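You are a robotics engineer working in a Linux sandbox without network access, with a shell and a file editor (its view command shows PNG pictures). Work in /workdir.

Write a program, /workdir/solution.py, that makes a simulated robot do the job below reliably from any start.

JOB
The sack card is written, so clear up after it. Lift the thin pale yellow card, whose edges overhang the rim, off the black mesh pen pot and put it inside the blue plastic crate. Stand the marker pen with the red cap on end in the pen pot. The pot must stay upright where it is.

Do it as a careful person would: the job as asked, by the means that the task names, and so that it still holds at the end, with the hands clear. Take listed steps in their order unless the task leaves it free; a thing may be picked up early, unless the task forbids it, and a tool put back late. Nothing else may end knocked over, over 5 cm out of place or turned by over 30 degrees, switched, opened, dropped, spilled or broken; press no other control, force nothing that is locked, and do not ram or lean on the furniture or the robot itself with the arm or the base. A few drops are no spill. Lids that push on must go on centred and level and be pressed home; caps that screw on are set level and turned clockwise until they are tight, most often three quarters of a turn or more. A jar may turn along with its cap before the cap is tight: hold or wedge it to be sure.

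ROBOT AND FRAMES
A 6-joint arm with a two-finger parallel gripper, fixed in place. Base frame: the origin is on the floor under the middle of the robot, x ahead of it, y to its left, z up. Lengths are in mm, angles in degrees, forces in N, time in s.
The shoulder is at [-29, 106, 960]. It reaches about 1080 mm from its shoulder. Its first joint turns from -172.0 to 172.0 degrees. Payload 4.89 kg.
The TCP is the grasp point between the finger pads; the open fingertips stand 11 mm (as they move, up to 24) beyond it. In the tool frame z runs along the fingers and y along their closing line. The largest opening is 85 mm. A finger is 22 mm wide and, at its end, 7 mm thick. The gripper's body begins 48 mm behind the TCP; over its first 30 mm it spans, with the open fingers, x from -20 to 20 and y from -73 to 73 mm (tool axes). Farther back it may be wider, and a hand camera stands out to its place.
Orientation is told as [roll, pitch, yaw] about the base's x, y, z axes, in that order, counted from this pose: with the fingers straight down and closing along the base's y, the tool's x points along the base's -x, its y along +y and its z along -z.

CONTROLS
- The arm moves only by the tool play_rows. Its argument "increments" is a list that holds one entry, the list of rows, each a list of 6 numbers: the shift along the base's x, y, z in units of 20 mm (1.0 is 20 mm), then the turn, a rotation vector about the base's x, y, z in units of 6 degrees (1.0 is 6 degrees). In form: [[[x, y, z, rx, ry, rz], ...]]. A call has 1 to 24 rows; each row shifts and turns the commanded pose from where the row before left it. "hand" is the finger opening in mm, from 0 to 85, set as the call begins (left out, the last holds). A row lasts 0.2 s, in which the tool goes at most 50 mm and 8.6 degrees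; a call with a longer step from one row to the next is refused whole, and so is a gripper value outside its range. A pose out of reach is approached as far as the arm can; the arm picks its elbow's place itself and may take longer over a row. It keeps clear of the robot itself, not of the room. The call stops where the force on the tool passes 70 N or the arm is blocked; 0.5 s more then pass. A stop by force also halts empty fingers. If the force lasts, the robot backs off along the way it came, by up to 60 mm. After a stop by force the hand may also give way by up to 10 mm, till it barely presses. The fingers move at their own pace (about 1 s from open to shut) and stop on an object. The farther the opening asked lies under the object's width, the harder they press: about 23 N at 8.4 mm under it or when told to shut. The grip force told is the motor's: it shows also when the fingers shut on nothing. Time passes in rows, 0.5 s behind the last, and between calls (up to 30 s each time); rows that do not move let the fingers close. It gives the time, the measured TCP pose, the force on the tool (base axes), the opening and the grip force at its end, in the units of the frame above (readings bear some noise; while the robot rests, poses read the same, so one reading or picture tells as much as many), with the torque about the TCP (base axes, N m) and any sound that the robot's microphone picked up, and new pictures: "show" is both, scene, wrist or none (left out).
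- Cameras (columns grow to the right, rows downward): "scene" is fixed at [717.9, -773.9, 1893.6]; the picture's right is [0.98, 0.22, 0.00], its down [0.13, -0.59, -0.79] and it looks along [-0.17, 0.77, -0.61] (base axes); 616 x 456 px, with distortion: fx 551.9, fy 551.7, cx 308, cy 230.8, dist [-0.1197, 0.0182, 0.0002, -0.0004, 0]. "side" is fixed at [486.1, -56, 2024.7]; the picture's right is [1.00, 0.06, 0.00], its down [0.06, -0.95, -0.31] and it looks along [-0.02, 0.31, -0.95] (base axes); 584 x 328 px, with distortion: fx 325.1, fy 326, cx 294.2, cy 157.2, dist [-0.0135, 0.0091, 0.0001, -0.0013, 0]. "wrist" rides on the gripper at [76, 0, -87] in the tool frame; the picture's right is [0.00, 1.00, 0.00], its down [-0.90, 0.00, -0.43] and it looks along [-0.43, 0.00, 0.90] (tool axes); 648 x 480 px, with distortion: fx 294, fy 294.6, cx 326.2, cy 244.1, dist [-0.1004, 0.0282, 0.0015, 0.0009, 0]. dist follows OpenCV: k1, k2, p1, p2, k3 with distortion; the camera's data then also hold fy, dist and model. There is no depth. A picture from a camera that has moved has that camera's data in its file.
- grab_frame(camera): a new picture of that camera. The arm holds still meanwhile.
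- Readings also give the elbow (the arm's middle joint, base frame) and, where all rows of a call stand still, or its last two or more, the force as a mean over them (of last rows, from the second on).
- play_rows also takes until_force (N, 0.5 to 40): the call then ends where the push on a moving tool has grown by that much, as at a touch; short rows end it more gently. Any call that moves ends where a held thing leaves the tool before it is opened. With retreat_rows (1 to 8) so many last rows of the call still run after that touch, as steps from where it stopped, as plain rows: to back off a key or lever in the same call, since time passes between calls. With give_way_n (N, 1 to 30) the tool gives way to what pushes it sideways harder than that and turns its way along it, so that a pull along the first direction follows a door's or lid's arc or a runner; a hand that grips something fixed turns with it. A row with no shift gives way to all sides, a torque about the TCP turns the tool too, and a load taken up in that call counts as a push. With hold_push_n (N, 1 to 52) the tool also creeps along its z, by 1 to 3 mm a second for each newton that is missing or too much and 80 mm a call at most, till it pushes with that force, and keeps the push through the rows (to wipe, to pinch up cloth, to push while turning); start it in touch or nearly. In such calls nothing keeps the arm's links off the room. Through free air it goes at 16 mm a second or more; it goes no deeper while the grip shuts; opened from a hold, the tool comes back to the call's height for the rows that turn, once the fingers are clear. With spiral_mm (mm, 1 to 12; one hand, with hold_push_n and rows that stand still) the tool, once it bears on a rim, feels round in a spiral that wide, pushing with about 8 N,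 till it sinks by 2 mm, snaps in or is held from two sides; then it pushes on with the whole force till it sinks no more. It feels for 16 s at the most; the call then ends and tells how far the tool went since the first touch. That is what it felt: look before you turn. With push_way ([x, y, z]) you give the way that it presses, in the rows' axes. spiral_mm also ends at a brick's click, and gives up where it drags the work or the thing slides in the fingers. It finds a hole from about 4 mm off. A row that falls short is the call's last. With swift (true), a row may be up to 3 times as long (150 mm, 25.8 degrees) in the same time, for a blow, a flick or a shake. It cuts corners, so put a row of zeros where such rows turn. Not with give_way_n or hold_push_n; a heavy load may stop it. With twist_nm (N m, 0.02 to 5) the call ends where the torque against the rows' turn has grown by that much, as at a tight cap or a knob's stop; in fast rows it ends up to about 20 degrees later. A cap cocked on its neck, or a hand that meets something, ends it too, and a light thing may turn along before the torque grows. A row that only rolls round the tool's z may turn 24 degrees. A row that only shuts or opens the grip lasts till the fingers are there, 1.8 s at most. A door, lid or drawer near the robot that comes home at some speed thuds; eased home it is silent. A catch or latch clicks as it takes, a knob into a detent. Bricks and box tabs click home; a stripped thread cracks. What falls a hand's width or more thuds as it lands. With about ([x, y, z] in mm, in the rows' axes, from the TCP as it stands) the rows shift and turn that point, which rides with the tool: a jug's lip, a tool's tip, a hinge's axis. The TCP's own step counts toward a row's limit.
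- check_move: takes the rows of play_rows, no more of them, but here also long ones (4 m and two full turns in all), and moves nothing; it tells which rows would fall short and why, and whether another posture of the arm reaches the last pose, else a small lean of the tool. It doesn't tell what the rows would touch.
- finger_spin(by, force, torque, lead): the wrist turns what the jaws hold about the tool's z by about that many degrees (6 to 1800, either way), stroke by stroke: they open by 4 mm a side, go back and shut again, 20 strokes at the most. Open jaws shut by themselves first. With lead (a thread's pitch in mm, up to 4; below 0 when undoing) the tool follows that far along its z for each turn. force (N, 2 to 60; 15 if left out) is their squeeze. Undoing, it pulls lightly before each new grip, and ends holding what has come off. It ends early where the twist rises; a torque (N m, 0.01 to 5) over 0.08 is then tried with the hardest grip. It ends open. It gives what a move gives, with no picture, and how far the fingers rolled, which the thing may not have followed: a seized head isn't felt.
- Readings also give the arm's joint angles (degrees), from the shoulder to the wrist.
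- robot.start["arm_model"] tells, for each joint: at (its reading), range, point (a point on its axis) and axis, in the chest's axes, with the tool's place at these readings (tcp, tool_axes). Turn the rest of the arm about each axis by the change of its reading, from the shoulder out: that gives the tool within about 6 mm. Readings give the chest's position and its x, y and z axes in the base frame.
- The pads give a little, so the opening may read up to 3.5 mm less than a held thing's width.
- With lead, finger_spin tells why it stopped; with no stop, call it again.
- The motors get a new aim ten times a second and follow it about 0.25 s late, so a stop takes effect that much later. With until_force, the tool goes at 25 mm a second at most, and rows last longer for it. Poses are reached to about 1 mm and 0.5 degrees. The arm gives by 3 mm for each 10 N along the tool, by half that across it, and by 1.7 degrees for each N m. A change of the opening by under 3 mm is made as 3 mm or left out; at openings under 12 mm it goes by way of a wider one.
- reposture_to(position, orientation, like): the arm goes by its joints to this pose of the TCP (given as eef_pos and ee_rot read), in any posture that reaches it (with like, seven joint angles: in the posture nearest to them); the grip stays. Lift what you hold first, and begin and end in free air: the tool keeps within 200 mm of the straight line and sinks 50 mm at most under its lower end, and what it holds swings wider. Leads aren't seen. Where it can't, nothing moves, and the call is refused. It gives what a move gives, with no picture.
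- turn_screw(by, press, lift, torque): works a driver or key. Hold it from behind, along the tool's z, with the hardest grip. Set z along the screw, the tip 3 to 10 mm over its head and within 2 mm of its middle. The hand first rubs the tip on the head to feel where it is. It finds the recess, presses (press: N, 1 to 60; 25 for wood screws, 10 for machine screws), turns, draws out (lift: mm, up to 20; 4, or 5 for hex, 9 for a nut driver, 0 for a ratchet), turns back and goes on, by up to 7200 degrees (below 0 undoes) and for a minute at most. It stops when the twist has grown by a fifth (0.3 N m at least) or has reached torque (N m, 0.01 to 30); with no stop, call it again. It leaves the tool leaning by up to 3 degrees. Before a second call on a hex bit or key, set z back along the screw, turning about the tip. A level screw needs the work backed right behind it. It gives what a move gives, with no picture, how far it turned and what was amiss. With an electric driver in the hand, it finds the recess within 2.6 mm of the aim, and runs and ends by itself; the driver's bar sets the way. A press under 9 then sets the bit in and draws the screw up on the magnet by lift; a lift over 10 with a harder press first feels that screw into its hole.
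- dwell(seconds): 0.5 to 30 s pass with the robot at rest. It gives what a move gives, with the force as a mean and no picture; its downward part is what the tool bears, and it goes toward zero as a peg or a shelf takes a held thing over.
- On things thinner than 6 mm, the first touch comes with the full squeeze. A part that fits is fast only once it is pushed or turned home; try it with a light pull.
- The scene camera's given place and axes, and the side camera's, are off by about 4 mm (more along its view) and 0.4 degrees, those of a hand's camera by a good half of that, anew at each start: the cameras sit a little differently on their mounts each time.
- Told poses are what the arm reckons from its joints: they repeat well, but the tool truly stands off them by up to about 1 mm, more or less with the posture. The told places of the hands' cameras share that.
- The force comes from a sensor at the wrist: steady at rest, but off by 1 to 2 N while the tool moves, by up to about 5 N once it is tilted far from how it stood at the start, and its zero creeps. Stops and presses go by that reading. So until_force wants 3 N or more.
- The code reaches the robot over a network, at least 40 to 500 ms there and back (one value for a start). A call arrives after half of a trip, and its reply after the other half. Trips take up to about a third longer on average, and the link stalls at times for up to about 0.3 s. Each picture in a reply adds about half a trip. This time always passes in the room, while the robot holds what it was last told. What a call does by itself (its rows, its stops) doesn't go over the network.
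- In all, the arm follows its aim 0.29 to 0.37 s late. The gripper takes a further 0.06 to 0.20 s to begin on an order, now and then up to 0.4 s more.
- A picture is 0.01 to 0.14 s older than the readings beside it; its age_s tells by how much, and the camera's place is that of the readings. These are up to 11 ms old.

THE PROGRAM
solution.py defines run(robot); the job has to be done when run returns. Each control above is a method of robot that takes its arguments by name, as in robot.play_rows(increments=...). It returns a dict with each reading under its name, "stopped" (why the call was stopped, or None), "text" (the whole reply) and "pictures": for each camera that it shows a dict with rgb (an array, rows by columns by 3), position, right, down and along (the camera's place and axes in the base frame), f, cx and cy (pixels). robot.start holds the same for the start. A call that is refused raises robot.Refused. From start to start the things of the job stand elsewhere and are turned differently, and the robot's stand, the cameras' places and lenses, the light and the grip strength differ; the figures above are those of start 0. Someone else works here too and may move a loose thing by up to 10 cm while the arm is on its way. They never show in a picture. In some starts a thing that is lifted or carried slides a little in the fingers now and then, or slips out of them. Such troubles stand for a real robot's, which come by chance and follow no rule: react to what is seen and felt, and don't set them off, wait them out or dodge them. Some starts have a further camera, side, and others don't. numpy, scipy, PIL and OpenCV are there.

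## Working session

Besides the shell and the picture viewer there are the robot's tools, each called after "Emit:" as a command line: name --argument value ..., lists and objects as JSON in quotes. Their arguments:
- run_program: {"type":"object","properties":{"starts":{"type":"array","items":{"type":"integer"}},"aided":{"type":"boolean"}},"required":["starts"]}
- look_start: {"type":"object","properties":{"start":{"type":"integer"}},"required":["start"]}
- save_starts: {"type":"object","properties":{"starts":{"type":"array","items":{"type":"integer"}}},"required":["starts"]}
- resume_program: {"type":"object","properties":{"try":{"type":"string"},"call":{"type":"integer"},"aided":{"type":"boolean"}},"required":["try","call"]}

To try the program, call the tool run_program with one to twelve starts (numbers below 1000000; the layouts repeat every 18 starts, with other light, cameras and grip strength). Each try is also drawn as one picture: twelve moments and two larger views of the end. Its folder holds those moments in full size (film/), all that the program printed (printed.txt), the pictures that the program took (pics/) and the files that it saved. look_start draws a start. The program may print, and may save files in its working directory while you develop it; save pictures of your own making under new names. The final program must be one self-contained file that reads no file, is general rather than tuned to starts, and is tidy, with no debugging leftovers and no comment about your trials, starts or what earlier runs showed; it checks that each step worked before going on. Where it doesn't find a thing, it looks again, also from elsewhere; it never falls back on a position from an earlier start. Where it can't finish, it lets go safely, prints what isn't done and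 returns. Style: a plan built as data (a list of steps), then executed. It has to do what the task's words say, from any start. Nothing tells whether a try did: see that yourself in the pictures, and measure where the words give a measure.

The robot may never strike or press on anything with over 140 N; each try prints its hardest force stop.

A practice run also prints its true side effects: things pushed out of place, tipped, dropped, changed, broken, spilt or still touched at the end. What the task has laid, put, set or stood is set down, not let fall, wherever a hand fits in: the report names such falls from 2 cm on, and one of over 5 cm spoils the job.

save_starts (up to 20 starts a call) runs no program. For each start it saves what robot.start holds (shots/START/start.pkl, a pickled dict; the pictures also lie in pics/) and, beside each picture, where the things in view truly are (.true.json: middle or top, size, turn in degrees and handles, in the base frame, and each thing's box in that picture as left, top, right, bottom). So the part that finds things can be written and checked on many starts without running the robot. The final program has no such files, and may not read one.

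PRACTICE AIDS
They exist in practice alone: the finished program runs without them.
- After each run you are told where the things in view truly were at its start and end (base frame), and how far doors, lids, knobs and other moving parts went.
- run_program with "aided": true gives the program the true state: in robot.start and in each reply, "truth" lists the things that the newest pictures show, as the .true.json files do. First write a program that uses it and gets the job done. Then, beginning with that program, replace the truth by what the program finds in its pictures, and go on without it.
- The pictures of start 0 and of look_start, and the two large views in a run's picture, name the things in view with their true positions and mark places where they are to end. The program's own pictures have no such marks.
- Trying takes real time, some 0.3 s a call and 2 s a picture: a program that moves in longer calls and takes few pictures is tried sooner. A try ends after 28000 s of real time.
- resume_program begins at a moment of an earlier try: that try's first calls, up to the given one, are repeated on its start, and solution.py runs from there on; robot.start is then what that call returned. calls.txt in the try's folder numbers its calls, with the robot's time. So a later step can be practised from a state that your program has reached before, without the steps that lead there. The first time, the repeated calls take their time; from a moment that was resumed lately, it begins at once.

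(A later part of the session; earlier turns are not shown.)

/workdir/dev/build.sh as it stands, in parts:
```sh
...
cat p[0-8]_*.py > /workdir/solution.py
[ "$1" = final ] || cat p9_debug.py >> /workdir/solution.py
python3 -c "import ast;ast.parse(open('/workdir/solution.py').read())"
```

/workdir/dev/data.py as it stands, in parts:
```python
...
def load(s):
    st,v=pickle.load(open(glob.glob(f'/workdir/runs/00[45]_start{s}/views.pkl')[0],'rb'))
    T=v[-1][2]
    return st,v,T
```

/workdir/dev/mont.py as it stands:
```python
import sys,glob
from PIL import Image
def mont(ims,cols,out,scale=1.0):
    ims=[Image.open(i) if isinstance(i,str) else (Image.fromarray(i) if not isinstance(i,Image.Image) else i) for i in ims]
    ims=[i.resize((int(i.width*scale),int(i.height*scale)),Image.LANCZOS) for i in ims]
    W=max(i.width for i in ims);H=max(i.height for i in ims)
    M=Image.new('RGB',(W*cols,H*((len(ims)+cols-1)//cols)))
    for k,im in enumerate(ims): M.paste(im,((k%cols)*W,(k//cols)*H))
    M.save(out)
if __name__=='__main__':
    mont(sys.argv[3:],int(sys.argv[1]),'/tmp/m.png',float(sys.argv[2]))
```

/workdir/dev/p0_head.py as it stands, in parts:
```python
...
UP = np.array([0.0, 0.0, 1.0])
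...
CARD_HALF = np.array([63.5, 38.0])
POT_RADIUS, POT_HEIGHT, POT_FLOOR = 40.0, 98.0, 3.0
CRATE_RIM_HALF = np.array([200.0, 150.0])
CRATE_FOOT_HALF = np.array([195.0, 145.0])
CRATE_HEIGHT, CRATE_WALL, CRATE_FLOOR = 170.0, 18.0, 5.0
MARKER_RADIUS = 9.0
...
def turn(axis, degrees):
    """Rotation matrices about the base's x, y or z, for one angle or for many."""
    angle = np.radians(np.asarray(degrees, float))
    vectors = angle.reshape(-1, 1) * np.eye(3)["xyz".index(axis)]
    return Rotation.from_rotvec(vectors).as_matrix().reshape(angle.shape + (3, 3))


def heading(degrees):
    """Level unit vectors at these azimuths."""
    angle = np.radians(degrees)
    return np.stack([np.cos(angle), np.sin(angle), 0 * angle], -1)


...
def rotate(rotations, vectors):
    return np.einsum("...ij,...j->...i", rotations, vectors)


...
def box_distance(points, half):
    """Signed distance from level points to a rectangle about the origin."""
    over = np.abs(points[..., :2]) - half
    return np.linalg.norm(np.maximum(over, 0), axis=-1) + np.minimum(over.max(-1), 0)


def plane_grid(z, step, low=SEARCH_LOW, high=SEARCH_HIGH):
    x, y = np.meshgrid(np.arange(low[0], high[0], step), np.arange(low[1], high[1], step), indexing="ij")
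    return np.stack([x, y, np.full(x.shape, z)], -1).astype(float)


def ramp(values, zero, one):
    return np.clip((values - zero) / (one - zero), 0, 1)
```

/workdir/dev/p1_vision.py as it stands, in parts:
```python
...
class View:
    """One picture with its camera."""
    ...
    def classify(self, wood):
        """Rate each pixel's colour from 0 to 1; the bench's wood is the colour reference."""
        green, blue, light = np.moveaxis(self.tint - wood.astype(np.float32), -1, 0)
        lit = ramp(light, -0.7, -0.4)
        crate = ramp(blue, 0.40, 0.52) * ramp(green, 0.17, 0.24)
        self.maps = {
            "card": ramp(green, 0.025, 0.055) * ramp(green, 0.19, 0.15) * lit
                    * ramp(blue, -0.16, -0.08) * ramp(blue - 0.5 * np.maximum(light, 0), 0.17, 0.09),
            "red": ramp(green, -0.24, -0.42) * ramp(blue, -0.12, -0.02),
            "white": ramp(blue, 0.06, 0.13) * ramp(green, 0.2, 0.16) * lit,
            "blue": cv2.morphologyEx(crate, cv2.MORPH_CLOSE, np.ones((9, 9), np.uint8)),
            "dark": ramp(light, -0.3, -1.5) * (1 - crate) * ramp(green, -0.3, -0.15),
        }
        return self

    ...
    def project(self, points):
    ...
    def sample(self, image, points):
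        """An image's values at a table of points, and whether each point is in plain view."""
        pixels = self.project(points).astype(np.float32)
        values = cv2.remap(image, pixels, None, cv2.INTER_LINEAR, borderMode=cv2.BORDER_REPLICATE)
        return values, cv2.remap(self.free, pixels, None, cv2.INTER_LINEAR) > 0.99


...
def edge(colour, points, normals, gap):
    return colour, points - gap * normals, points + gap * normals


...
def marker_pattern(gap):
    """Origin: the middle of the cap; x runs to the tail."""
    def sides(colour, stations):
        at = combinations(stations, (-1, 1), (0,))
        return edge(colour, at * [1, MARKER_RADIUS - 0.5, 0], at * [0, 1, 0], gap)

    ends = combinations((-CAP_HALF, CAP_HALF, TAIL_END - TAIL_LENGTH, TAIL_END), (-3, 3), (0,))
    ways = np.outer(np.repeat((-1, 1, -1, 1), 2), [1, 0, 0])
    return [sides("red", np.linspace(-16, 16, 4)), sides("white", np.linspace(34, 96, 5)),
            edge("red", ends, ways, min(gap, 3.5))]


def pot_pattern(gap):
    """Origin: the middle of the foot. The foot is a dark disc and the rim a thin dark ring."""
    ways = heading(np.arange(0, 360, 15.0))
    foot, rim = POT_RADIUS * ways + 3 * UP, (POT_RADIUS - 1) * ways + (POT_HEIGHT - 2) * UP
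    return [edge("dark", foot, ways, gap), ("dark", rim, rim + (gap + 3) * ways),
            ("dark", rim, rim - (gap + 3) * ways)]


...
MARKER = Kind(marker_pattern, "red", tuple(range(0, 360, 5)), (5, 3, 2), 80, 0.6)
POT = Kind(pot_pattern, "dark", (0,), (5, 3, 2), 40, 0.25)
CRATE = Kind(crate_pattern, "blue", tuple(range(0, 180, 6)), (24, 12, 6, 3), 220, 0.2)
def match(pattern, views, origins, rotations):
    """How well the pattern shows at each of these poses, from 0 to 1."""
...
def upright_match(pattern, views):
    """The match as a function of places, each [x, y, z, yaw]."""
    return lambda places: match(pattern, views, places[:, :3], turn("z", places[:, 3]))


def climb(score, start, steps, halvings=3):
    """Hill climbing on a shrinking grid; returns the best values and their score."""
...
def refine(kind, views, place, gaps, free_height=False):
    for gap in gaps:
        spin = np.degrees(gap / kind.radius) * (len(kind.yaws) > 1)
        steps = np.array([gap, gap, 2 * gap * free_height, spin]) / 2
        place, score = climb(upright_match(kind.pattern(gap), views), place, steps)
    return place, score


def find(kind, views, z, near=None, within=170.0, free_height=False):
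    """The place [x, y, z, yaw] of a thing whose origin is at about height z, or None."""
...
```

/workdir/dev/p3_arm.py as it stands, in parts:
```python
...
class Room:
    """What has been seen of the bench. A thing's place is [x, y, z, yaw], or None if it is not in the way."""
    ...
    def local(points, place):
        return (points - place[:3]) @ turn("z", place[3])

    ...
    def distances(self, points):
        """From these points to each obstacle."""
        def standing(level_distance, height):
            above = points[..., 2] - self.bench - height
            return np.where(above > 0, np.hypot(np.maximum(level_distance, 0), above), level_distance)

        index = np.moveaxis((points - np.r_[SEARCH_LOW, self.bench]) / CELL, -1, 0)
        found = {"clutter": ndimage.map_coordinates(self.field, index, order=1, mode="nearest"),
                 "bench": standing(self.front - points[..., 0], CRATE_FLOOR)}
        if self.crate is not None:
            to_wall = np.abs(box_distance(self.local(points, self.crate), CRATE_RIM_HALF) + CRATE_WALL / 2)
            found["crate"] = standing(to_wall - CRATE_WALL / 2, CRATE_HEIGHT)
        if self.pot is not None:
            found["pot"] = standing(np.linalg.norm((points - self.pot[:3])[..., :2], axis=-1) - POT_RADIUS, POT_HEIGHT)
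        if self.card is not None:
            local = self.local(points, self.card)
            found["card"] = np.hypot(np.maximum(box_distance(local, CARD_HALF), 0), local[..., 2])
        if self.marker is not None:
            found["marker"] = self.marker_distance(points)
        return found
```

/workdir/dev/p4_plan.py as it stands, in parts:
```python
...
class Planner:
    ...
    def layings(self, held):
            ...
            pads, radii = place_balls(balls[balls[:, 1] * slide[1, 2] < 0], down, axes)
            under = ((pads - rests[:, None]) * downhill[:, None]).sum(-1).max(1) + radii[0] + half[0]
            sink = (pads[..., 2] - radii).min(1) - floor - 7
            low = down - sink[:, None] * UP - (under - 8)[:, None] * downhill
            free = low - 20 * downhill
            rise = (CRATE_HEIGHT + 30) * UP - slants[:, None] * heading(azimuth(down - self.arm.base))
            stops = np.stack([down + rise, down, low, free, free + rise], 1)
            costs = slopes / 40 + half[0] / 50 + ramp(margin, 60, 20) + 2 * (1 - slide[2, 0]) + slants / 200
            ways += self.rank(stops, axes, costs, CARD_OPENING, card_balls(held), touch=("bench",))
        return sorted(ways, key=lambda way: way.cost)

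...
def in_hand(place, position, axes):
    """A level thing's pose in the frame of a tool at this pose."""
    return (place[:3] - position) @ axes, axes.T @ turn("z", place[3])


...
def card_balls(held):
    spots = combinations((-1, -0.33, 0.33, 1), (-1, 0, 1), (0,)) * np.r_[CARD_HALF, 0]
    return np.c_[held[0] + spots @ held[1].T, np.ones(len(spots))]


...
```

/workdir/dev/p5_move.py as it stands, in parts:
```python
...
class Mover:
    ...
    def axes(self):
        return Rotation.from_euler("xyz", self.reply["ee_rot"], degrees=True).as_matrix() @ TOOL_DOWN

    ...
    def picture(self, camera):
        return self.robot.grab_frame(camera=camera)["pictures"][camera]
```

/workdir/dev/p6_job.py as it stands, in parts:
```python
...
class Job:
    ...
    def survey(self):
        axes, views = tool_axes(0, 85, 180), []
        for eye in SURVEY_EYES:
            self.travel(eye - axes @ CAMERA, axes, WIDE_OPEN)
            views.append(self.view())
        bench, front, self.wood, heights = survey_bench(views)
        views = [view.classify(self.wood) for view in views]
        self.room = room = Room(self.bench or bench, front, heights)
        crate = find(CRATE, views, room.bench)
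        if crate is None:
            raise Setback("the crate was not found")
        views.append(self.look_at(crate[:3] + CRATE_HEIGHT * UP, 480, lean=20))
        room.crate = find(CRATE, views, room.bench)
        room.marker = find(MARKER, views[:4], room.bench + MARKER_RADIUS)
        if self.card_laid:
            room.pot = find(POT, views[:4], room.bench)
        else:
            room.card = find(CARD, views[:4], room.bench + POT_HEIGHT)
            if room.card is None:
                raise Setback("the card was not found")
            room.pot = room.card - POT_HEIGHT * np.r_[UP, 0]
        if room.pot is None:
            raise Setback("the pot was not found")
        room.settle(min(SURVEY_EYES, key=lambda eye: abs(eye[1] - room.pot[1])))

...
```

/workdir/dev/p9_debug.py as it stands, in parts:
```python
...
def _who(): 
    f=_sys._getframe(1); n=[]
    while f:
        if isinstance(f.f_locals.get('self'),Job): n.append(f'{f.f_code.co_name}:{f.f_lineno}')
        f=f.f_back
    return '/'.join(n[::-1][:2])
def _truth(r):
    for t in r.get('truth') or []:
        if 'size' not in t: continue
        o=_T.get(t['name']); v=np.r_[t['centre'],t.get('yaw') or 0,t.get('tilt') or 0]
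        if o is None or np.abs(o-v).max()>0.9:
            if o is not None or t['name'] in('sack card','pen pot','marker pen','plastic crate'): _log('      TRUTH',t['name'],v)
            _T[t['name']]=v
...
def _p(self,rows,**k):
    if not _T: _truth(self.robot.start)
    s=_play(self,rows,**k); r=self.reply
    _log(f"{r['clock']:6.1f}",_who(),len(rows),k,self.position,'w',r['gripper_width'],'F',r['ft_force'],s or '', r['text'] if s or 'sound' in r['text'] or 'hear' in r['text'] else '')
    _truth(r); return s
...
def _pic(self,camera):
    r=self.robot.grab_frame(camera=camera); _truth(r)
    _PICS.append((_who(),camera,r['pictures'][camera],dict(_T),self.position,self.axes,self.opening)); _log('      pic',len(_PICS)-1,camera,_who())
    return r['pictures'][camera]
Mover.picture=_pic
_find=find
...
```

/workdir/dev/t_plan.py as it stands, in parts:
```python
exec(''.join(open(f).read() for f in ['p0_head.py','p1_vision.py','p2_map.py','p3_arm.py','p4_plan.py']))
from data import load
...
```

View /workdir/runs/006_start0/film.png

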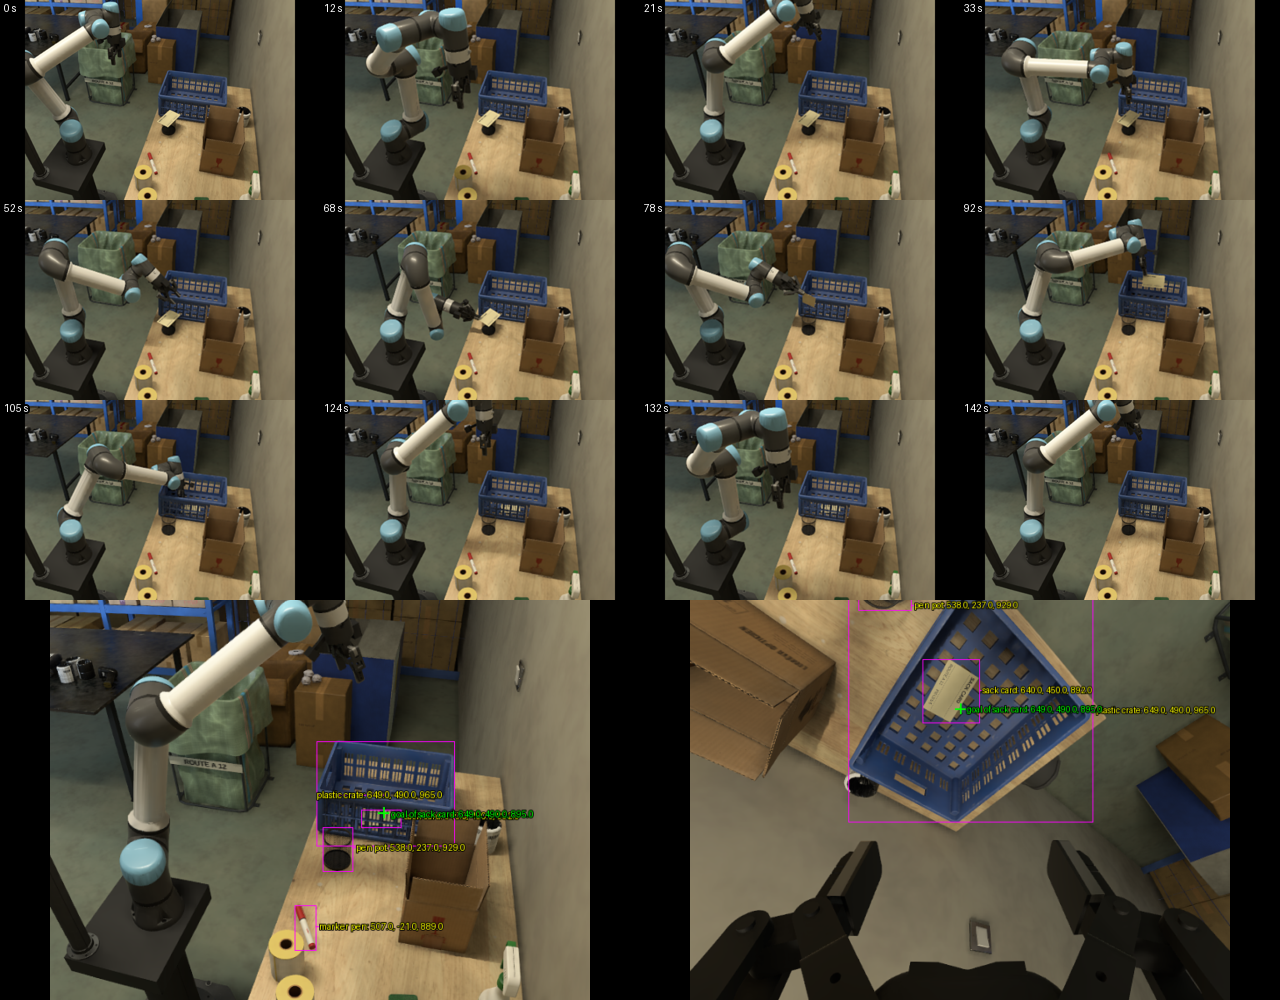

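```bash
cd /workdir/dev && cat > show.py <<'EOF'
import sys,pickle,glob
from mont import mont
def pics(run): return pickle.load(open(glob.glob(f'/workdir/runs/{run}*/pics.pkl')[-1],'rb'))
if __name__=='__main__':
    out=[]
    for a in sys.argv[3:]:
        run,idx=a.split(':');st,P=pics(run)
        out+=[P[int(i)][2]['rgb'] for i in idx.split(',')]
    mont(out,int(sys.argv[1]),'/tmp/m.png',float(sys.argv[2]))
EOF
python3 show.py 3 0.75 006:8,9,10,11,13,15
```

```text
(no output)
```

View /tmp/m.png

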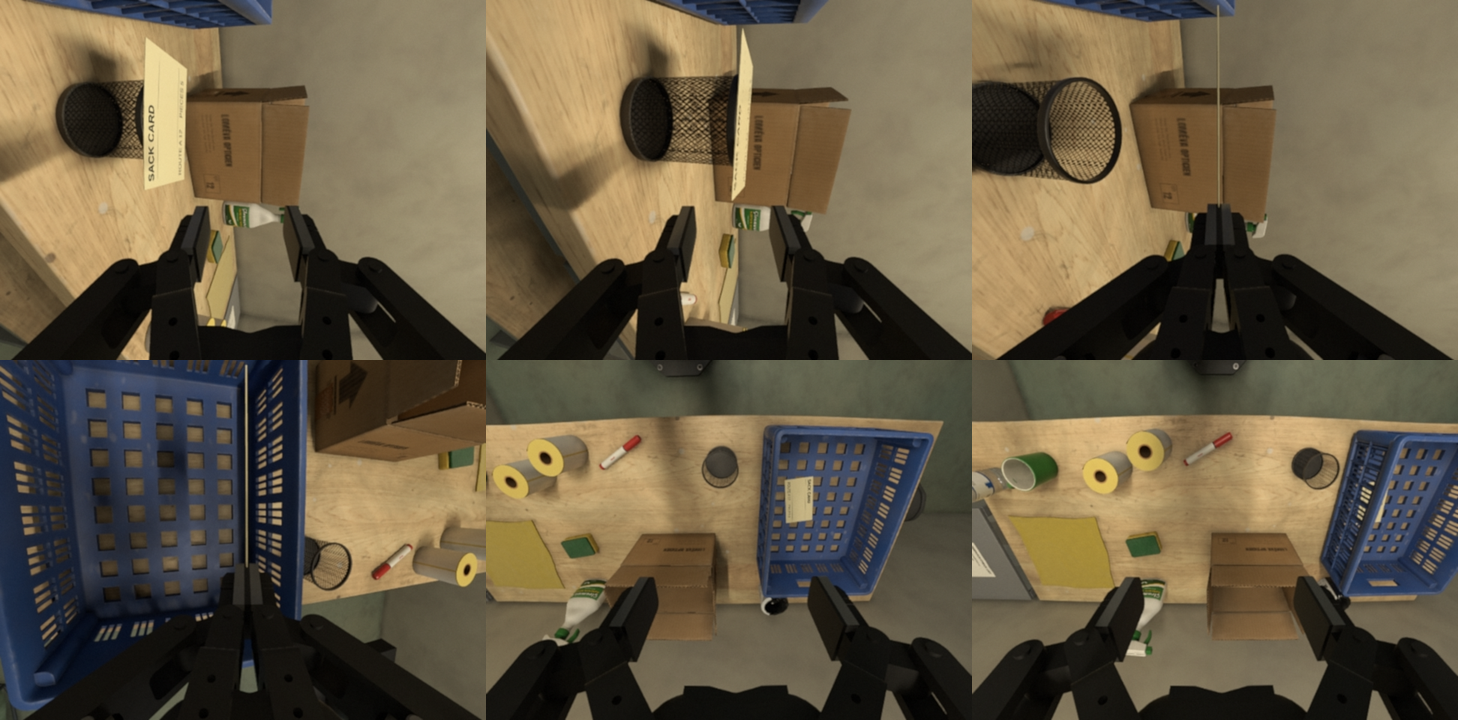

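```bash
cd /workdir/dev && cat > lib.py <<'EOF'
import glob,pickle,time,sys
exec(''.join(open(f).read() for f in sorted(glob.glob('/workdir/dev/p[0-8]_*.py'))))
np.set_printoptions(precision=2,suppress=True,linewidth=200)
from show import pics
from mont import mont
def wood_of(P):
    v=View(P[2][2]);f,ok=v.sample(v.tint,plane_grid(880,5,(470,-100),(690,300)));return np.median(f[ok],0)
EOF
cat > t_pot.py <<'EOF'
from lib import *
st,P=pics('006');w=wood_of(P);out=[]
for i in [0,1,2,3,5,6,7,8,9,10,11,13,14,15,16]:
    v=View(P[i][2]).classify(w);pl=np.array([[538,237,880,0.]])
    parts=[[round(float(upright_match([p],[v])(pl)[0]),2) for p in pot_pattern(g)] for g in (5,3)]
    print(i,parts,v.sample(v.tint-w.astype('f'),pl[None,:,:3])[0][0,0],refine(POT,[v],pl[0],(5,3,2)))
    if i in(10,13,14,16):
        c=v.project(pl[0,:3]+[0,0,40]).astype(int);im=v.rgb.astype(np.uint8).copy()
        im=cv2.resize(im,None,fx=3,fy=3,interpolation=cv2.INTER_CUBIC)
        for r,z in((40,0),(40,98)):
            for q in v.project(pl[0,:3]+r*heading(np.arange(0,360,20.))+z*UP): cv2.circle(im,tuple(((q+.5)*3).astype(int).tolist()),1,(0,255,0),-1)
        x,y=np.maximum(c*3-[200,200],0);out.append(im[y:y+400,x:x+400])
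mont(out,4,'/tmp/m.png')
EOF
python3 t_pot.py
```

```text
0 [[0.07, -0.08, 0.0], [0.04, -0.04, 0.0]] [0.08 0.05 0.15] (array([526.75, 237.  , 880.  ,   0.  ]), np.float64(0.0626221824851301))
1 [[-0.02, -0.01, 0.02], [-0.04, -0.01, 0.02]] [ 0.07  0.01 -0.03] (array([545.81, 248.31, 880.  ,   0.  ]), np.float64(0.006578272415532006))
2 [[0.11, 0.0, 0.0], [0.08, 0.0, 0.0]] [0.09 0.03 0.37] (array([533.44, 236.5 , 880.  ,   0.  ]), np.float64(0.034577002127965294))
3 [[0.29, -0.01, 0.0], [0.21, -0.0, 0.0]] [0.08 0.05 0.23] (array([535.31, 234.5 , 880.  ,   0.  ]), np.float64(0.07094630267884997))
5 [[-0.01, -0.05, 0.04], [0.0, -0.04, 0.04]] [ 0.07 -0.02 -0.19] (array([543.06, 228.75, 880.  ,   0.  ]), np.float64(0.03495531198051241))
6 [[0.31, -0.14, 0.0], [0.21, -0.13, 0.0]] [ 0.08  0.05 -0.25] (array([533.44, 240.12, 880.  ,   0.  ]), np.float64(0.10525125761826833))
7 [[-0.01, 0.01, 0.01], [-0.01, 0.01, 0.02]] [0.07 0.02 0.12] (array([534.94, 236.81, 880.  ,   0.  ]), np.float64(0.012495927719606293))
8 [[0.47, 0.0, 0.08], [0.36, -0.06, 0.08]] [ 0.03  0.1  -1.8 ] (array([535.81, 239.38, 880.  ,   0.  ]), np.float64(0.20290343628989327))
9 [[0.46, -0.0, 0.14], [0.34, -0.02, 0.09]] [ 0.02  0.1  -1.68] (array([535.75, 239.06, 880.  ,   0.  ]), np.float64(0.15209580419792068))
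10 [[0.51, 0.66, 0.68], [0.38, 0.66, 0.53]] [ 0.06  0.13 -1.86] (array([536.75, 238.62, 880.  ,   0.  ]), np.float64(0.5682037793673002))
11 [[0.33, 0.12, 0.15], [0.24, 0.09, -0.02]] [ 0.34  0.62 -0.83] (array([541.75, 240.31, 880.  ,   0.  ]), np.float64(0.37766585981144624))
13 [[0.45, 0.12, -0.06], [0.32, 0.11, -0.1]] [ 0.1   0.19 -0.81] (array([533.38, 237.62, 880.  ,   0.  ]), np.float64(0.20774715145428976))
14 [[0.61, 0.08, -0.02], [0.44, 0.08, -0.06]] [ 0.08  0.19 -1.06] (array([534.25, 237.  , 880.  ,   0.  ]), np.float64(0.2000378966331482))
15 [[0.6, 0.06, 0.03], [0.4, 0.06, -0.01]] [ 0.07  0.14 -1.06] (array([533.81, 236.31, 880.  ,   0.  ]), np.float64(0.2151172161102295))
16 [[0.62, 0.12, 0.08], [0.39, 0.11, 0.0]] [ 0.07  0.19 -1.33] (array([533.69, 236.25, 880.  ,   0.  ]), np.float64(0.2428953680727217))
```

View /tmp/m.png

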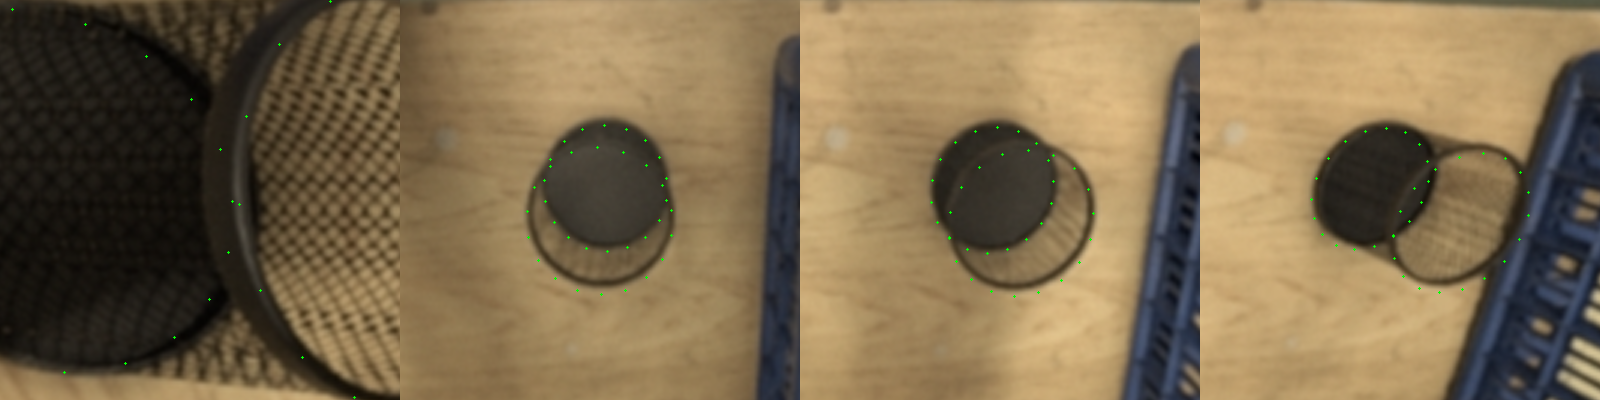

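```bash
cd /workdir/dev && python3 - <<'EOF'
def sub(f,a,b):
    s=open(f).read(); assert a in s,(f,a); open(f,'w').write(s.replace(a,b))
sub('p1_vision.py','ramp(light, -0.3, -1.5)','ramp(light, 0.2, -1.3)')
sub('p1_vision.py','(5, 3, 2), 40, 0.25)','(5, 3, 2), 40, 0.15)')
sub('p0_head.py','170.0, 18.0, 5.0','170.0, 18.0, 12.0')
sub('p0_head.py','40.0, 98.0, 3.0','41.0, 98.0, 3.0')
sub('p3_arm.py','''standing(self.front - points[..., 0], CRATE_FLOOR)}
        if self.crate is not None:
            to_wall = np.abs(box_distance(self.local(points, self.crate), CRATE_RIM_HALF) + CRATE_WALL / 2)
            found["crate"] = standing(to_wall - CRATE_WALL / 2, CRATE_HEIGHT)
''','''standing(self.front - points[..., 0], 0)}
        if self.crate is not None:
            outside = box_distance(self.local(points, self.crate), CRATE_RIM_HALF)
            found["crate"] = standing(np.abs(outside + CRATE_WALL / 2) - CRATE_WALL / 2, CRATE_HEIGHT)
            found["crate floor"] = standing(outside, CRATE_FLOOR)
''')
sub('p4_plan.py','card_balls(held), touch=("bench",))','card_balls(held), touch=("bench", "crate floor"))')
sub('p6_job.py','''        self.room = room = Room(''','''        pot = self.room.pot
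        self.room = room = Room(''')
sub('p6_job.py','find(POT, views[:4], room.bench)','find(POT, views[:4], room.bench, pot)')
sub('p9_debug.py',"s or '', r['text'] if s or 'sound' in r['text'] or 'hear' in r['text'] else '')","'g',r['gripper_force'],(s or '')[:90], [l for l in r['text'].split('\\n') if 'sound' in l or 'hear' in l] or '')")
sub('p9_debug.py',"    return r['pictures'][camera]\n","""    if camera=='wrist' and _who().split(':')[0] in('take_card','lay_card','take_marker','stand_marker'): self.picture('scene')
    return r['pictures'][camera]
""")
EOF
./build.sh
```

```text
(no output)
```

Emit:
run_program --starts '[0,1,2,4]' --aided true

```text
start 0: the program ran to its end; ended at 208 s after 79 calls; force stops 0; side effects: none; picture: runs/007_start0/film.png
truly, at the start (base frame, mm): sack card middle [538.0, 237.0, 978.0], turned 67.0 degrees; plastic crate middle [649.0, 490.0, 965.0], turned -180.0 degrees; marker pen middle [507.0, -21.0, 889.0], turned 121.0 degrees; pen pot middle [538.0, 237.0, 929.0], turned 67.0 degrees
truly, at the end (base frame, mm): sack card middle [688.0, 451.0, 892.0], turned 6.0 degrees; plastic crate middle [649.0, 490.0, 965.0], turned -180.0 degrees; marker pen middle [535.0, 237.0, 951.0], turned 104.0 degrees; pen pot middle [538.0, 237.0, 929.0], turned 67.0 degrees; cardboard box front flap middle [742.0, 100.0, 1087.0], turned to 6.0 degrees (shut -90.0, open 60.0); cardboard box left flap middle [828.0, 217.0, 1083.0], turned to 7.0 degrees (shut -90.0, open 60.0); label roll middle [497.0, -150.0, 932.0], turned 0.0 degrees
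truly, parts that move: cardboard box front flap turns from -90 (shut) to 60 (open) degrees: 6 at the start, 6 to 6 on the way, 6 at the end; cardboard box left flap turns from -90 (shut) to 60 (open) degrees: 7 at the start, 7 to 7 on the way, 7 at the end; cardboard box right flap turns from -90 (shut) to 60 (open) degrees: 5 at the start, 5 to 5 on the way, 5 at the end; cardboard box back flap turns from -90 (shut) to 60 (open) degrees: 4 at the start, 4 to 4 on the way, 4 at the end; left supplies bench drawer slides from 0 (shut) to 385 (open) mm: 0 at the start, 0 to 0 on the way, 0 at the end

start 1: the program ran to its end; ended at 150 s after 68 calls; force stops 0; side effects: none; picture: runs/007_start1/film.png
truly, at the start (base frame, mm): sack card middle [584.0, -16.0, 978.0], turned -100.0 degrees; plastic crate middle [654.0, 544.0, 965.0], turned 3.0 degrees; marker pen middle [493.0, 160.0, 889.0], turned -92.0 degrees; pen pot middle [584.0, -16.0, 929.0], turned -100.0 degrees; cardboard box front flap middle [742.0, 50.0, 1087.0], turned to 6.0 degrees (shut -90.0, open 60.0)
truly, at the end (base frame, mm): sack card middle [569.0, 566.0, 892.0], turned 100.0 degrees; plastic crate middle [654.0, 544.0, 965.0], turned 3.0 degrees; marker pen middle [662.0, -1.0, 890.0], turned -34.0 degrees; pen pot middle [584.0, -16.0, 929.0], turned -100.0 degrees; cardboard box front flap middle [742.0, 50.0, 1087.0], turned to 6.0 degrees (shut -90.0, open 60.0); cardboard box right flap middle [828.0, -66.0, 1083.0], turned to 5.0 degrees (shut -90.0, open 60.0); cardboard box left flap middle [828.0, 167.0, 1083.0], turned to 7.0 degrees (shut -90.0, open 60.0); label roll middle [629.0, -200.0, 932.0], turned 0.0 degrees; cardboard box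 middle [828.0, 50.0, 961.0], turned -90.0 degrees; cardboard box back flap middle [913.0, 50.0, 1088.0], turned to 4.0 degrees (shut -90.0, open 60.0); label roll middle [679.0, -310.0, 932.0], turned 0.0 degrees; sponge middle [778.0, -270.0, 896.0]; spray bottle trigger middle [948.0, -233.0, 1105.0], turned to -0.0 degrees (shut 0.0, open 20.0)
truly, parts that move: cardboard box front flap turns from -90 (shut) to 60 (open) degrees: 6 at the start, 6 to 6 on the way, 6 at the end; cardboard box left flap turns from -90 (shut) to 60 (open) degrees: 7 at the start, 7 to 7 on the way, 7 at the end; cardboard box right flap turns from -90 (shut) to 60 (open) degrees: 5 at the start, 5 to 5 on the way, 5 at the end; cardboard box back flap turns from -90 (shut) to 60 (open) degrees: 4 at the start, 4 to 4 on the way, 4 at the end; spray bottle trigger turns from 0 (shut) to 20 (open) degrees: -0 at the start, -0 to -0 on the way, -0 at the end
stand marker the move was stopped: stopped in row 6: the held thing left the tool; the commanded pose is now the measured one

start 2: the program ran to its end; ended at 179 s after 80 calls; force stops 0; side effects: none; picture: runs/007_start2/film.png
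truly, at the start (base frame, mm): sack card middle [498.0, 329.0, 978.0], turned -172.0 degrees; plastic crate middle [692.0, 702.0, 965.0], turned -180.0 degrees; marker pen middle [609.0, 191.0, 889.0], turned 22.0 degrees; pen pot middle [498.0, 329.0, 929.0], turned -172.0 degrees
truly, at the end (base frame, mm): sack card middle [633.0, 764.0, 892.0], turned 174.0 degrees; plastic crate middle [692.0, 702.0, 965.0], turned -180.0 degrees; marker pen middle [497.0, 325.0, 951.0], turned 4.0 degrees; pen pot middle [498.0, 329.0, 929.0], turned -172.0 degrees; cardboard box front flap middle [742.0, 150.0, 1087.0], turned to 6.0 degrees (shut -90.0, open 60.0); cardboard box left flap middle [828.0, 267.0, 1083.0], turned to 7.0 degrees (shut -90.0, open 60.0)
truly, parts that move: cardboard box front flap turns from -90 (shut) to 60 (open) degrees: 6 at the start, 6 to 6 on the way, 6 at the end; cardboard box left flap turns from -90 (shut) to 60 (open) degrees: 7 at the start, 7 to 7 on the way, 7 at the end; cardboard box right flap turns from -90 (shut) to 60 (open) degrees: 5 at the start, 5 to 5 on the way, 5 at the end; cardboard box back flap turns from -90 (shut) to 60 (open) degrees: 4 at the start, 4 to 4 on the way, 4 at the end

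start 4: the program ran to its end; ended at 186 s after 79 calls; force stops 0; side effects: none; picture: runs/007_start4/film.png
truly, at the start (base frame, mm): sack card middle [538.0, 285.0, 978.0], turned 154.0 degrees; plastic crate middle [701.0, 636.0, 965.0], turned 156.0 degrees; marker pen middle [549.0, 133.0, 889.0], turned -160.0 degrees; pen pot middle [538.0, 285.0, 929.0], turned 154.0 degrees
truly, at the end (base frame, mm): sack card middle [718.0, 631.0, 892.0], turned 159.0 degrees; plastic crate middle [701.0, 636.0, 965.0], turned 156.0 degrees; marker pen middle [538.0, 281.0, 951.0], turned 5.0 degrees; pen pot middle [538.0, 285.0, 929.0], turned 154.0 degrees; cardboard box front flap middle [792.0, 150.0, 1087.0], turned to 6.0 degrees (shut -90.0, open 60.0); cardboard box left flap middle [878.0, 267.0, 1083.0], turned to 7.0 degrees (shut -90.0, open 60.0)
truly, parts that move: cardboard box front flap turns from -90 (shut) to 60 (open) degrees: 6 at the start, 6 to 6 on the way, 6 at the end; cardboard box left flap turns from -90 (shut) to 60 (open) degrees: 7 at the start, 7 to 7 on the way, 7 at the end; cardboard box right flap turns from -90 (shut) to 60 (open) degrees: 5 at the start, 5 to 5 on the way, 5 at the end; cardboard box back flap turns from -90 (shut) to 60 (open) degrees: 4 at the start, 4 to 4 on the way, 4 at the end; left supplies bench drawer slides from 0 (shut) to 385 (open) mm: 0 at the start, 0 to 0 on the way, 0 at the end
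```

```bash
cd /workdir; sed -n '/take_marker/,$p' runs/007_start1/log.txt | cut -c1-200; echo; sed -n '/way to grip/,$p' runs/007_start0/log.txt | cut -c1-200; grep -h -E "calibrate|find pot" runs/007_*/log.txt | cut -c1-200
```

```text
 124.1 take_marker:1005/look_at:918 17 {'hand': 85.0} [ 509.5  162.7 1095.7] w 84.8 F [0.3, 0.1, 0.1] g 0.0  
      pic 22 wrist take_marker:1005/look_at:919
      pic 23 scene take_marker:1005/look_at:919
      find marker 1 [491.9 116.6 888.3  86.8] score 1.00 mid [494.4 161.1 888.3] 0.0s
      way to grip the marker 30 cost 0.0 az 86 dip 69 (44, 36)
 128.0 take_marker:1009/travel:908 14 {'hand': 40.0} [ 501.2  129.6 1052.8] w 40.0 F [0.9, 0.1, -0.2] g 0.0  
 131.5 take_marker:1009/travel:908 14 {'hand': 40.0} [ 491.2  103.6 1018.4] w 40.0 F [1.4, 0.1, 0.1] g 0.1  
      pic 24 wrist take_marker:1010/view:911
      pic 25 scene take_marker:1010/view:911
      find marker 1 [492.4 117.7 888.3  86.8] score 1.00 mid [494.9 162.1 888.3] 0.1s
 134.8 take_marker:1011 11 {} [491.6 103.4 921.9] w 40.0 F [1.3, 0.4, 0.2] g 0.0  
 137.8 take_marker:1012 11 {'until_force': 4.0} [490.8 103.4 907.4] w 40.0 F [1.4, 0.2, 0.5] g 0.2  
 140.1 take_marker:1014 5 {'hand': 0.0} [490.9 103.4 907.5] w 19.9 F [1.5, 0.3, 0.5] g 29.8  
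      TRUTH marker pen [494. 160. 889. -93.   0.]
 144.0 take_marker:1017 16 {} [ 490.6  103.1 1048.4] w 19.9 F [1.4, 0.3, -1.1] g 29.9  
      TRUTH marker pen [ 493.  160. 1029.  -93.    0.]
      pic 26 wrist take_marker:1018/view:911
      pic 27 scene take_marker:1018/view:911
      way to stand the marker in the pot 125 cost 0.0 az -36 dip 20 (47, 23)
 148.1 stand_marker:1024/travel:908 15 {} [ 573.4   38.9 1093.3] w 19.9 F [0.0, -1.8, -0.2] g 30.1  
      TRUTH marker pen [ 568.   73. 1045.  -70.   44.]
      TRUTH label roll [ 679. -310.  932.    0.    0.]
 149.9 stand_marker:1024/travel:908 15 {} [ 590.5   17.9 1123.2] w 0.0 F [0.3, -2.6, 0.3] g 23.7 stopped in row 6: the held thing left the tool; the commanded pose is now the measured one 
      TRUTH marker pen [662.  -2. 890. -34.  53.]
      TRUTH label roll [ 629. -200.  932.    0.    0.]
      TRUTH label roll [ 679. -310.  932.    0.    0.]

      way to grip the marker 30 cost 0.0 az -59 dip 69 (52, 28)
 158.8 take_marker:1009/travel:908 15 {'hand': 40.0} [ 502.5    5.2 1054.3] w 40.7 F [-0.3, -0.2, -0.7] g 0.1  
      TRUTH label roll [ 497. -150.  932.    0.    0.]
      TRUTH label roll [ 547. -260.  932.    0.    0.]
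 162.8 take_marker:1009/travel:908 15 {'hand': 40.0} [ 477.9   28.9 1019.2] w 40.7 F [-0.8, 0.5, 0.1] g 0.0  
      TRUTH label roll [ 497. -150.  932.    0.    0.]
      TRUTH label roll [ 547. -260.  932.    0.    0.]
      TRUTH label roll [ 497. -150.  932.    0.    0.]
      TRUTH label roll [ 547. -260.  932.    0.    0.]
      pic 24 wrist take_marker:1010/view:911
      TRUTH label roll [ 497. -150.  932.    0.    0.]
      TRUTH label roll [ 547. -260.  932.    0.    0.]
      pic 25 scene take_marker:1010/view:911
      find marker 1 [483.   17.1 889.7 300.1] score 1.00 mid [505.3 -21.4 889.7] 0.0s
 167.2 take_marker:1011 11 {} [478.   28.5 923.7] w 40.7 F [-1.0, -0.1, 0.2] g 0.0  
      TRUTH label roll [ 497. -150.  932.    0.    0.]
      TRUTH label roll [ 547. -260.  932.    0.    0.]
 170.5 take_marker:1012 11 {'until_force': 4.0} [478.   28.5 909.3] w 40.7 F [-0.5, 0.2, 0.1] g 0.0  
      TRUTH label roll [ 497. -150.  932.    0.    0.]
      TRUTH label roll [ 547. -260.  932.    0.    0.]
 173.1 take_marker:1014 5 {'hand': 0.0} [478.   28.5 909.4] w 20.2 F [-0.5, 0.4, -0.1] g 23.0  
      TRUTH marker pen [507. -21. 889. 120.   0.]
      TRUTH label roll [ 497. -150.  932.    0.    0.]
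      TRUTH label roll [ 547. -260.  932.    0.    0.]
 177.4 take_marker:1017 16 {} [ 477.7   28.8 1049.5] w 20.2 F [-0.4, -0.4, -0.8] g 22.6  
      TRUTH marker pen [ 507.  -21. 1029.  120.    0.]
      TRUTH label roll [ 497. -150.  932.    0.    0.]
      TRUTH label roll [ 547. -260.  932.    0.    0.]
      TRUTH label roll [ 497. -150.  932.    0.    0.]
      TRUTH label roll [ 547. -260.  932.    0.    0.]
      pic 26 wrist take_marker:1018/view:911
      TRUTH label roll [ 497. -150.  932.    0.    0.]
      TRUTH label roll [ 547. -260.  932.    0.    0.]
      pic 27 scene take_marker:1018/view:911
      way to stand the marker in the pot 79 cost 0.0 az 102 dip 20 (47, 23)
 182.2 stand_marker:1024/travel:908 14 {} [ 467.1  145.2 1090.3] w 20.2 F [0.7, -1.6, -0.6] g 23.2  
      TRUTH marker pen [ 480.  126. 1034.  123.   48.]
      TRUTH label roll [ 497. -150.  932.    0.    0.]
      TRUTH label roll [ 547. -260.  932.    0.    0.]
 186.1 stand_marker:1024/travel:908 14 {} [ 539.8  216.3 1141.5] w 20.2 F [1.2, -3.7, -1.1] g 22.8  
      TRUTH marker pen [ 535.  237. 1084. -131.   90.]
      TRUTH label roll [ 497. -150.  932.    0.    0.]
      pic 28 wrist stand_marker:1025/view:911
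      TRUTH marker pen [ 535.  237. 1084. -130.   90.]
      pic 29 scene stand_marker:1025/view:911
      find pot 1 None  0.0s
 191.0 stand_marker:1026 14 {} [ 540.1  216.5 1020.9] w 20.2 F [0.7, -3.4, -1.8] g 22.7  
      TRUTH marker pen [536. 237. 963. 132.  90.]
 194.0 stand_marker:1027 13 {'until_force': 4.0} [ 539.   216.3 1009.1] w 20.2 F [0.7, -2.8, -0.3] g 22.7 stopped in row 10: the force on the tool changed by as much as was asked; the commanded po 
      TRUTH marker pen [535. 237. 951. 141.  90.]
 196.5 stand_marker:1028 5 {'hand': 40.0} [ 539.   216.3 1009.2] w 40.0 F [0.5, -2.8, -1.3] g 0.1  
      TRUTH marker pen [535. 237. 951. 104.  90.]
 199.4 stand_marker:1030 9 {} [ 549.4  170.8 1070.9] w 40.0 F [1.4, -3.3, -1.3] g 0.0  
 201.2 stand_marker:1031 4 {} [ 549.5  171.  1131.6] w 40.0 F [0.7, -3.6, -1.0] g 0.1  
      way to look 203 cost 0.0 az 26 dip 59 (123, 48)
 206.9 check_marker:1034/look_at:918 23 {'hand': 85.0} [ 437.3  187.2 1188.3] w 85.3 F [0.7, -1.0, -0.5] g 0.0  
      pic 30 wrist check_marker:1034/look_at:919
      calibrate [[537.9, 236.2, 978.5, 66.7], [536.7, 239.2, 977.1, 66.4], [535.9, 237.2, 978.1, 66.8]] [-0.06, 1.53, 0.46, 0.09, -0.01, 0.01] [537.7 238.1 978.7  66.7]
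      find pot 4 [535.5 235.9 880.7   0. ] score 0.23 0.1s
      find pot 1 None  0.0s
      calibrate [[586.5, -17.8, 978.5, 79.8], [581.9, -15.6, 978.4, 79.9], [584.0, -18.0, 978.5, 79.9]] [2.02, 0.07, 1.4, -0.01, -0.08, -0.02] [584.6 -15.8 977.3  79.9]
      find pot 4 [583.6 -16.1 879.3   0. ] score 0.25 0.1s
      calibrate [[497.8, 325.9, 979.5, 8.5], [495.5, 328.7, 979.5, 8.4], [496.1, 326.9, 980.5, 8.6]] [-0.01, 0.3, 2.38, 0.02, -0.02, -0.01] [497.2 327.7 978.2   8.5]
      find pot 4 [496.1 325.4 880.2   0. ] score 0.30 0.1s
      find pot 1 None  0.0s
      calibrate [[539.6, 285.1, 978.0, 153.4], [535.7, 282.8, 977.5, 153.2], [538.3, 282.6, 977.6, 153.4]] [1.95, 0.27, -0.42, 0.02, -0.11, -0.02] [537.2 284.8 978.3 153.4]
      find pot 4 [536.4 281.7 880.3   0. ] score 0.22 0.1s
      find pot 1 None  0.0s
```

```bash
cd /workdir/dev && python3 show.py 3 0.7 007_start0:24,26,28,29,30 007_start4:28
```

```text
(no output)
```

View /tmp/m.png

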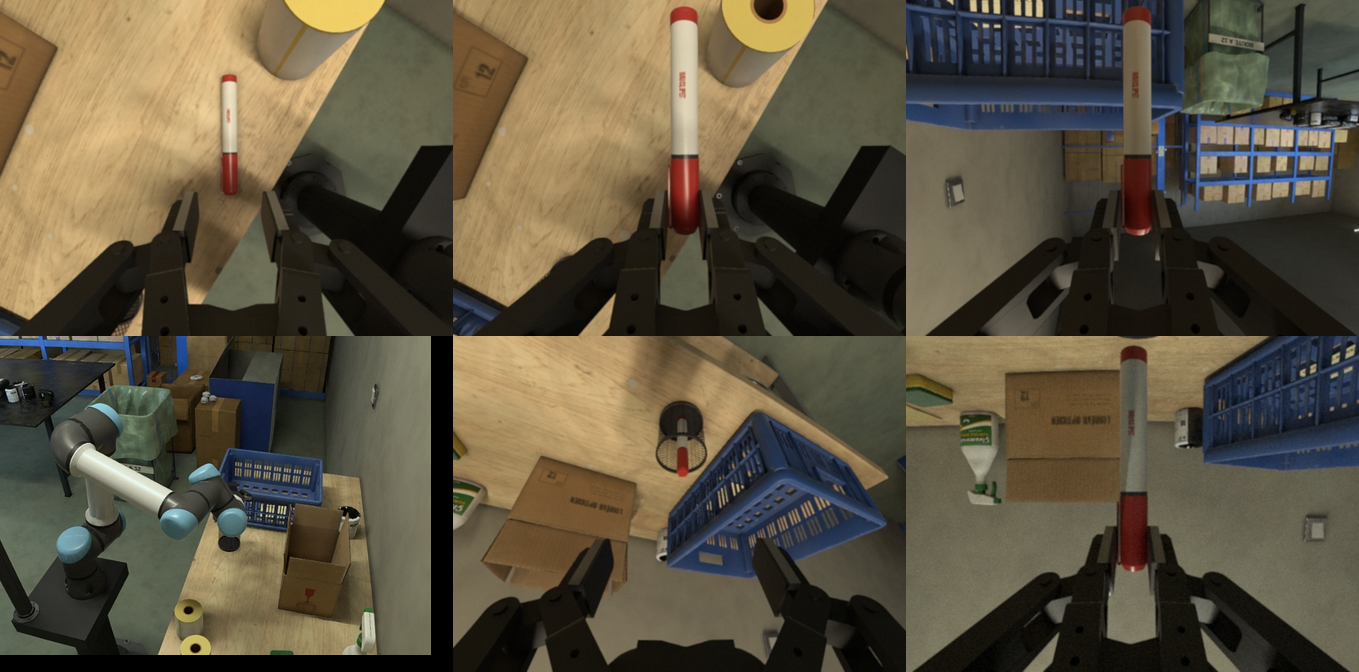

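```bash
cd /workdir/dev && python3 - <<'EOF'
def sub(f,a,b):
    s=open(f).read(); assert a in s,(f,a); open(f,'w').write(s.replace(a,b))
sub('p1_vision.py','TAIL_END), (-3, 3), (0,))','TAIL_END), (-3, 3), (MARKER_RADIUS - 1,))')
sub('p1_vision.py','''    return [edge("dark", foot, ways, gap), ("dark", rim, rim + (gap + 3) * ways),
            ("dark", rim, rim - (gap + 3) * ways)]''','''    beside = (gap + 3) * ways * np.resize((1, -1), (len(ways), 1))
    return [edge("dark", foot, ways, gap), ("dark", rim, rim + beside)]''')
sub('p9_debug.py',"o=_T.get(t['name']);","t=dict(t,name=t['name']+(str(round(t['centre'][1]/100)) if 'roll' in t['name'] else ''));o=_T.get(t['name']);")
EOF
cat > t_hand.py <<'EOF'
from lib import *
def fit(view,pos,axes,held):
    pivot=np.array([0,0,15.])
    def poses(v):
        R=turn('y',v[:,2]);c=pivot+rotate(R,held[0]-pivot)+np.c_[v[:,0],v[:,3],v[:,1]]
        return c,R@held[1]
    v=np.zeros(4)
    for gap in (5,3,2,1):
        def score(v):
            c,R=poses(v);return match(marker_pattern(gap),[view],pos+c@axes.T,axes@R)
        v,s=climb(score,v,np.array([1,1,1,.3])*gap)
    return v,s,score(np.zeros((1,4)))
for run in ['007_start0','007_start1','007_start2','007_start4']:
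    st,P=pics(run);w=wood_of(P)
    idx=[i for i,p in enumerate(P) if p[1]=='wrist' and p[0].startswith(('take_marker','stand_marker'))][2:]
    t=P[idx[0]][3]['marker pen'];m=np.r_[t[:3]+44.5*heading(t[3]),t[3]+180];held=in_hand(m,P[idx[0]][4],P[idx[0]][5])
    for i in idx:
        print(run,i,held[0],*fit(View(P[i][2]).classify(w),P[i][4],P[i][5],held))
    for i,p in enumerate(P):
        if p[1]=='scene' and p[0].startswith(('stand_marker','lay_card','take_card')) :
            v=View(p[2],False);f,ok=v.sample(v.tint,plane_grid(880,5,(470,-100),(690,300)));v.classify(np.median(f[ok],0))
            T=p[3];k=T['plastic crate'].copy();k[2]=880;q=T['pen pot'].copy();q[2]=880
            kind,t=(CRATE,k) if p[0].startswith('lay') else (POT,q)
            f=find(kind,[v],880,t[:3])
            print('   scene',p[0][:10],None if f is None else (f[:3]-t[:3],upright_match(kind.pattern(kind.gaps[1]),[v])(f[None])))
    for i in (5,6,7,8,10):
        v=View(P[i][2]).classify(w);q=P[i][3]['pen pot'].copy();q[2]=880;f=find(POT,[v],880,q[:3],60)
        print('   wrist',i,None if f is None else (f[:3]-q[:3],upright_match(POT.pattern(3),[v])(f[None])))
EOF
python3 t_hand.py
```

```text
007_start0 26 [ 5.43 -0.45 23.81] [ 1.25 -3.62 -2.5   2.62] 0.982334554195404 [0.16]
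007_start0 28 [ 5.43 -0.45 23.81] [-2.25 -1.5   1.25  2.32] 0.7418695648947915 [0.22]
   scene take_card: None
   scene take_card: None
   scene take_card: (array([0.81, 9.5 , 0.  ]), array([0.29]))
   scene lay_card:9 (array([ 1.62, 23.81,  0.  ]), array([0.4]))
   scene stand_mark (array([ 0.31, 12.31,  0.  ]), array([0.22]))
   wrist 5 None
   wrist 6 None
   wrist 7 None
   wrist 8 (array([-1.44,  2.  ,  0.  ]), array([0.22]))
   wrist 10 (array([-1.94,  2.25,  0.  ]), array([0.17]))
007_start1 26 [ 5.1  -0.56 22.48] [ 3.62 -1.75 -2.5   0.04] 0.8976368449983143 [0.58]
   scene take_card: (array([ 12.31, -10.06,   0.  ]), array([0.17]))
   scene take_card: (array([ 12.75, -10.5 ,   0.  ]), array([0.17]))
   scene take_card: (array([10.88, -9.06,  0.  ]), array([0.28]))
   scene lay_card:9 (array([11.69, -7.  ,  0.  ]), array([0.56]))
   wrist 5 None
   wrist 6 None
   wrist 7 None
   wrist 8 (array([0.38, 5.  , 0.  ]), array([0.23]))
   wrist 10 (array([-1.94,  4.44,  0.  ]), array([0.21]))
007_start2 26 [ 5.99 -0.76 17.99] [ 0.12 12.    8.38  1.72] 0.8050163303102766 [0.04]
007_start2 28 [ 5.99 -0.76 17.99] [ 10.62 -10.     9.    -0.07] 0.4521499492309906 [0.02]
   scene take_card: None
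   scene take_card: None
   scene take_card: None
   scene lay_card:9 (array([-17.5 ,  26.44,   0.  ]), array([0.47]))
   scene stand_mark (array([-5.25, 13.5 ,  0.  ]), array([0.28]))
   wrist 5 None
   wrist 6 None
   wrist 7 None
   wrist 8 (array([-4.75,  7.44,  0.  ]), array([0.17]))
   wrist 10 (array([ 2.  , -3.12,  0.  ]), array([0.18]))
007_start4 26 [ 4.2   0.38 23.69] [ 1.75 -3.12 -3.38 -1.35] 0.9480627417564392 [0.3]
007_start4 28 [ 4.2   0.38 23.69] [ 1.25  1.5  -1.25 -1.5 ] 0.748523473739624 [0.27]
   scene take_card: None
   scene take_card: None
   scene take_card: (array([ 3.44, -0.12,  0.  ]), array([0.2]))
   scene lay_card:9 (array([2.38, 5.75, 0.  ]), array([0.53]))
   scene stand_mark (array([ 2.44, -0.38,  0.  ]), array([0.21]))
   wrist 5 None
   wrist 6 None
   wrist 7 None
   wrist 8 (array([ 2.62, -2.25,  0.  ]), array([0.19]))
   wrist 10 (array([-5.19,  2.75,  0.  ]), array([0.16]))
```

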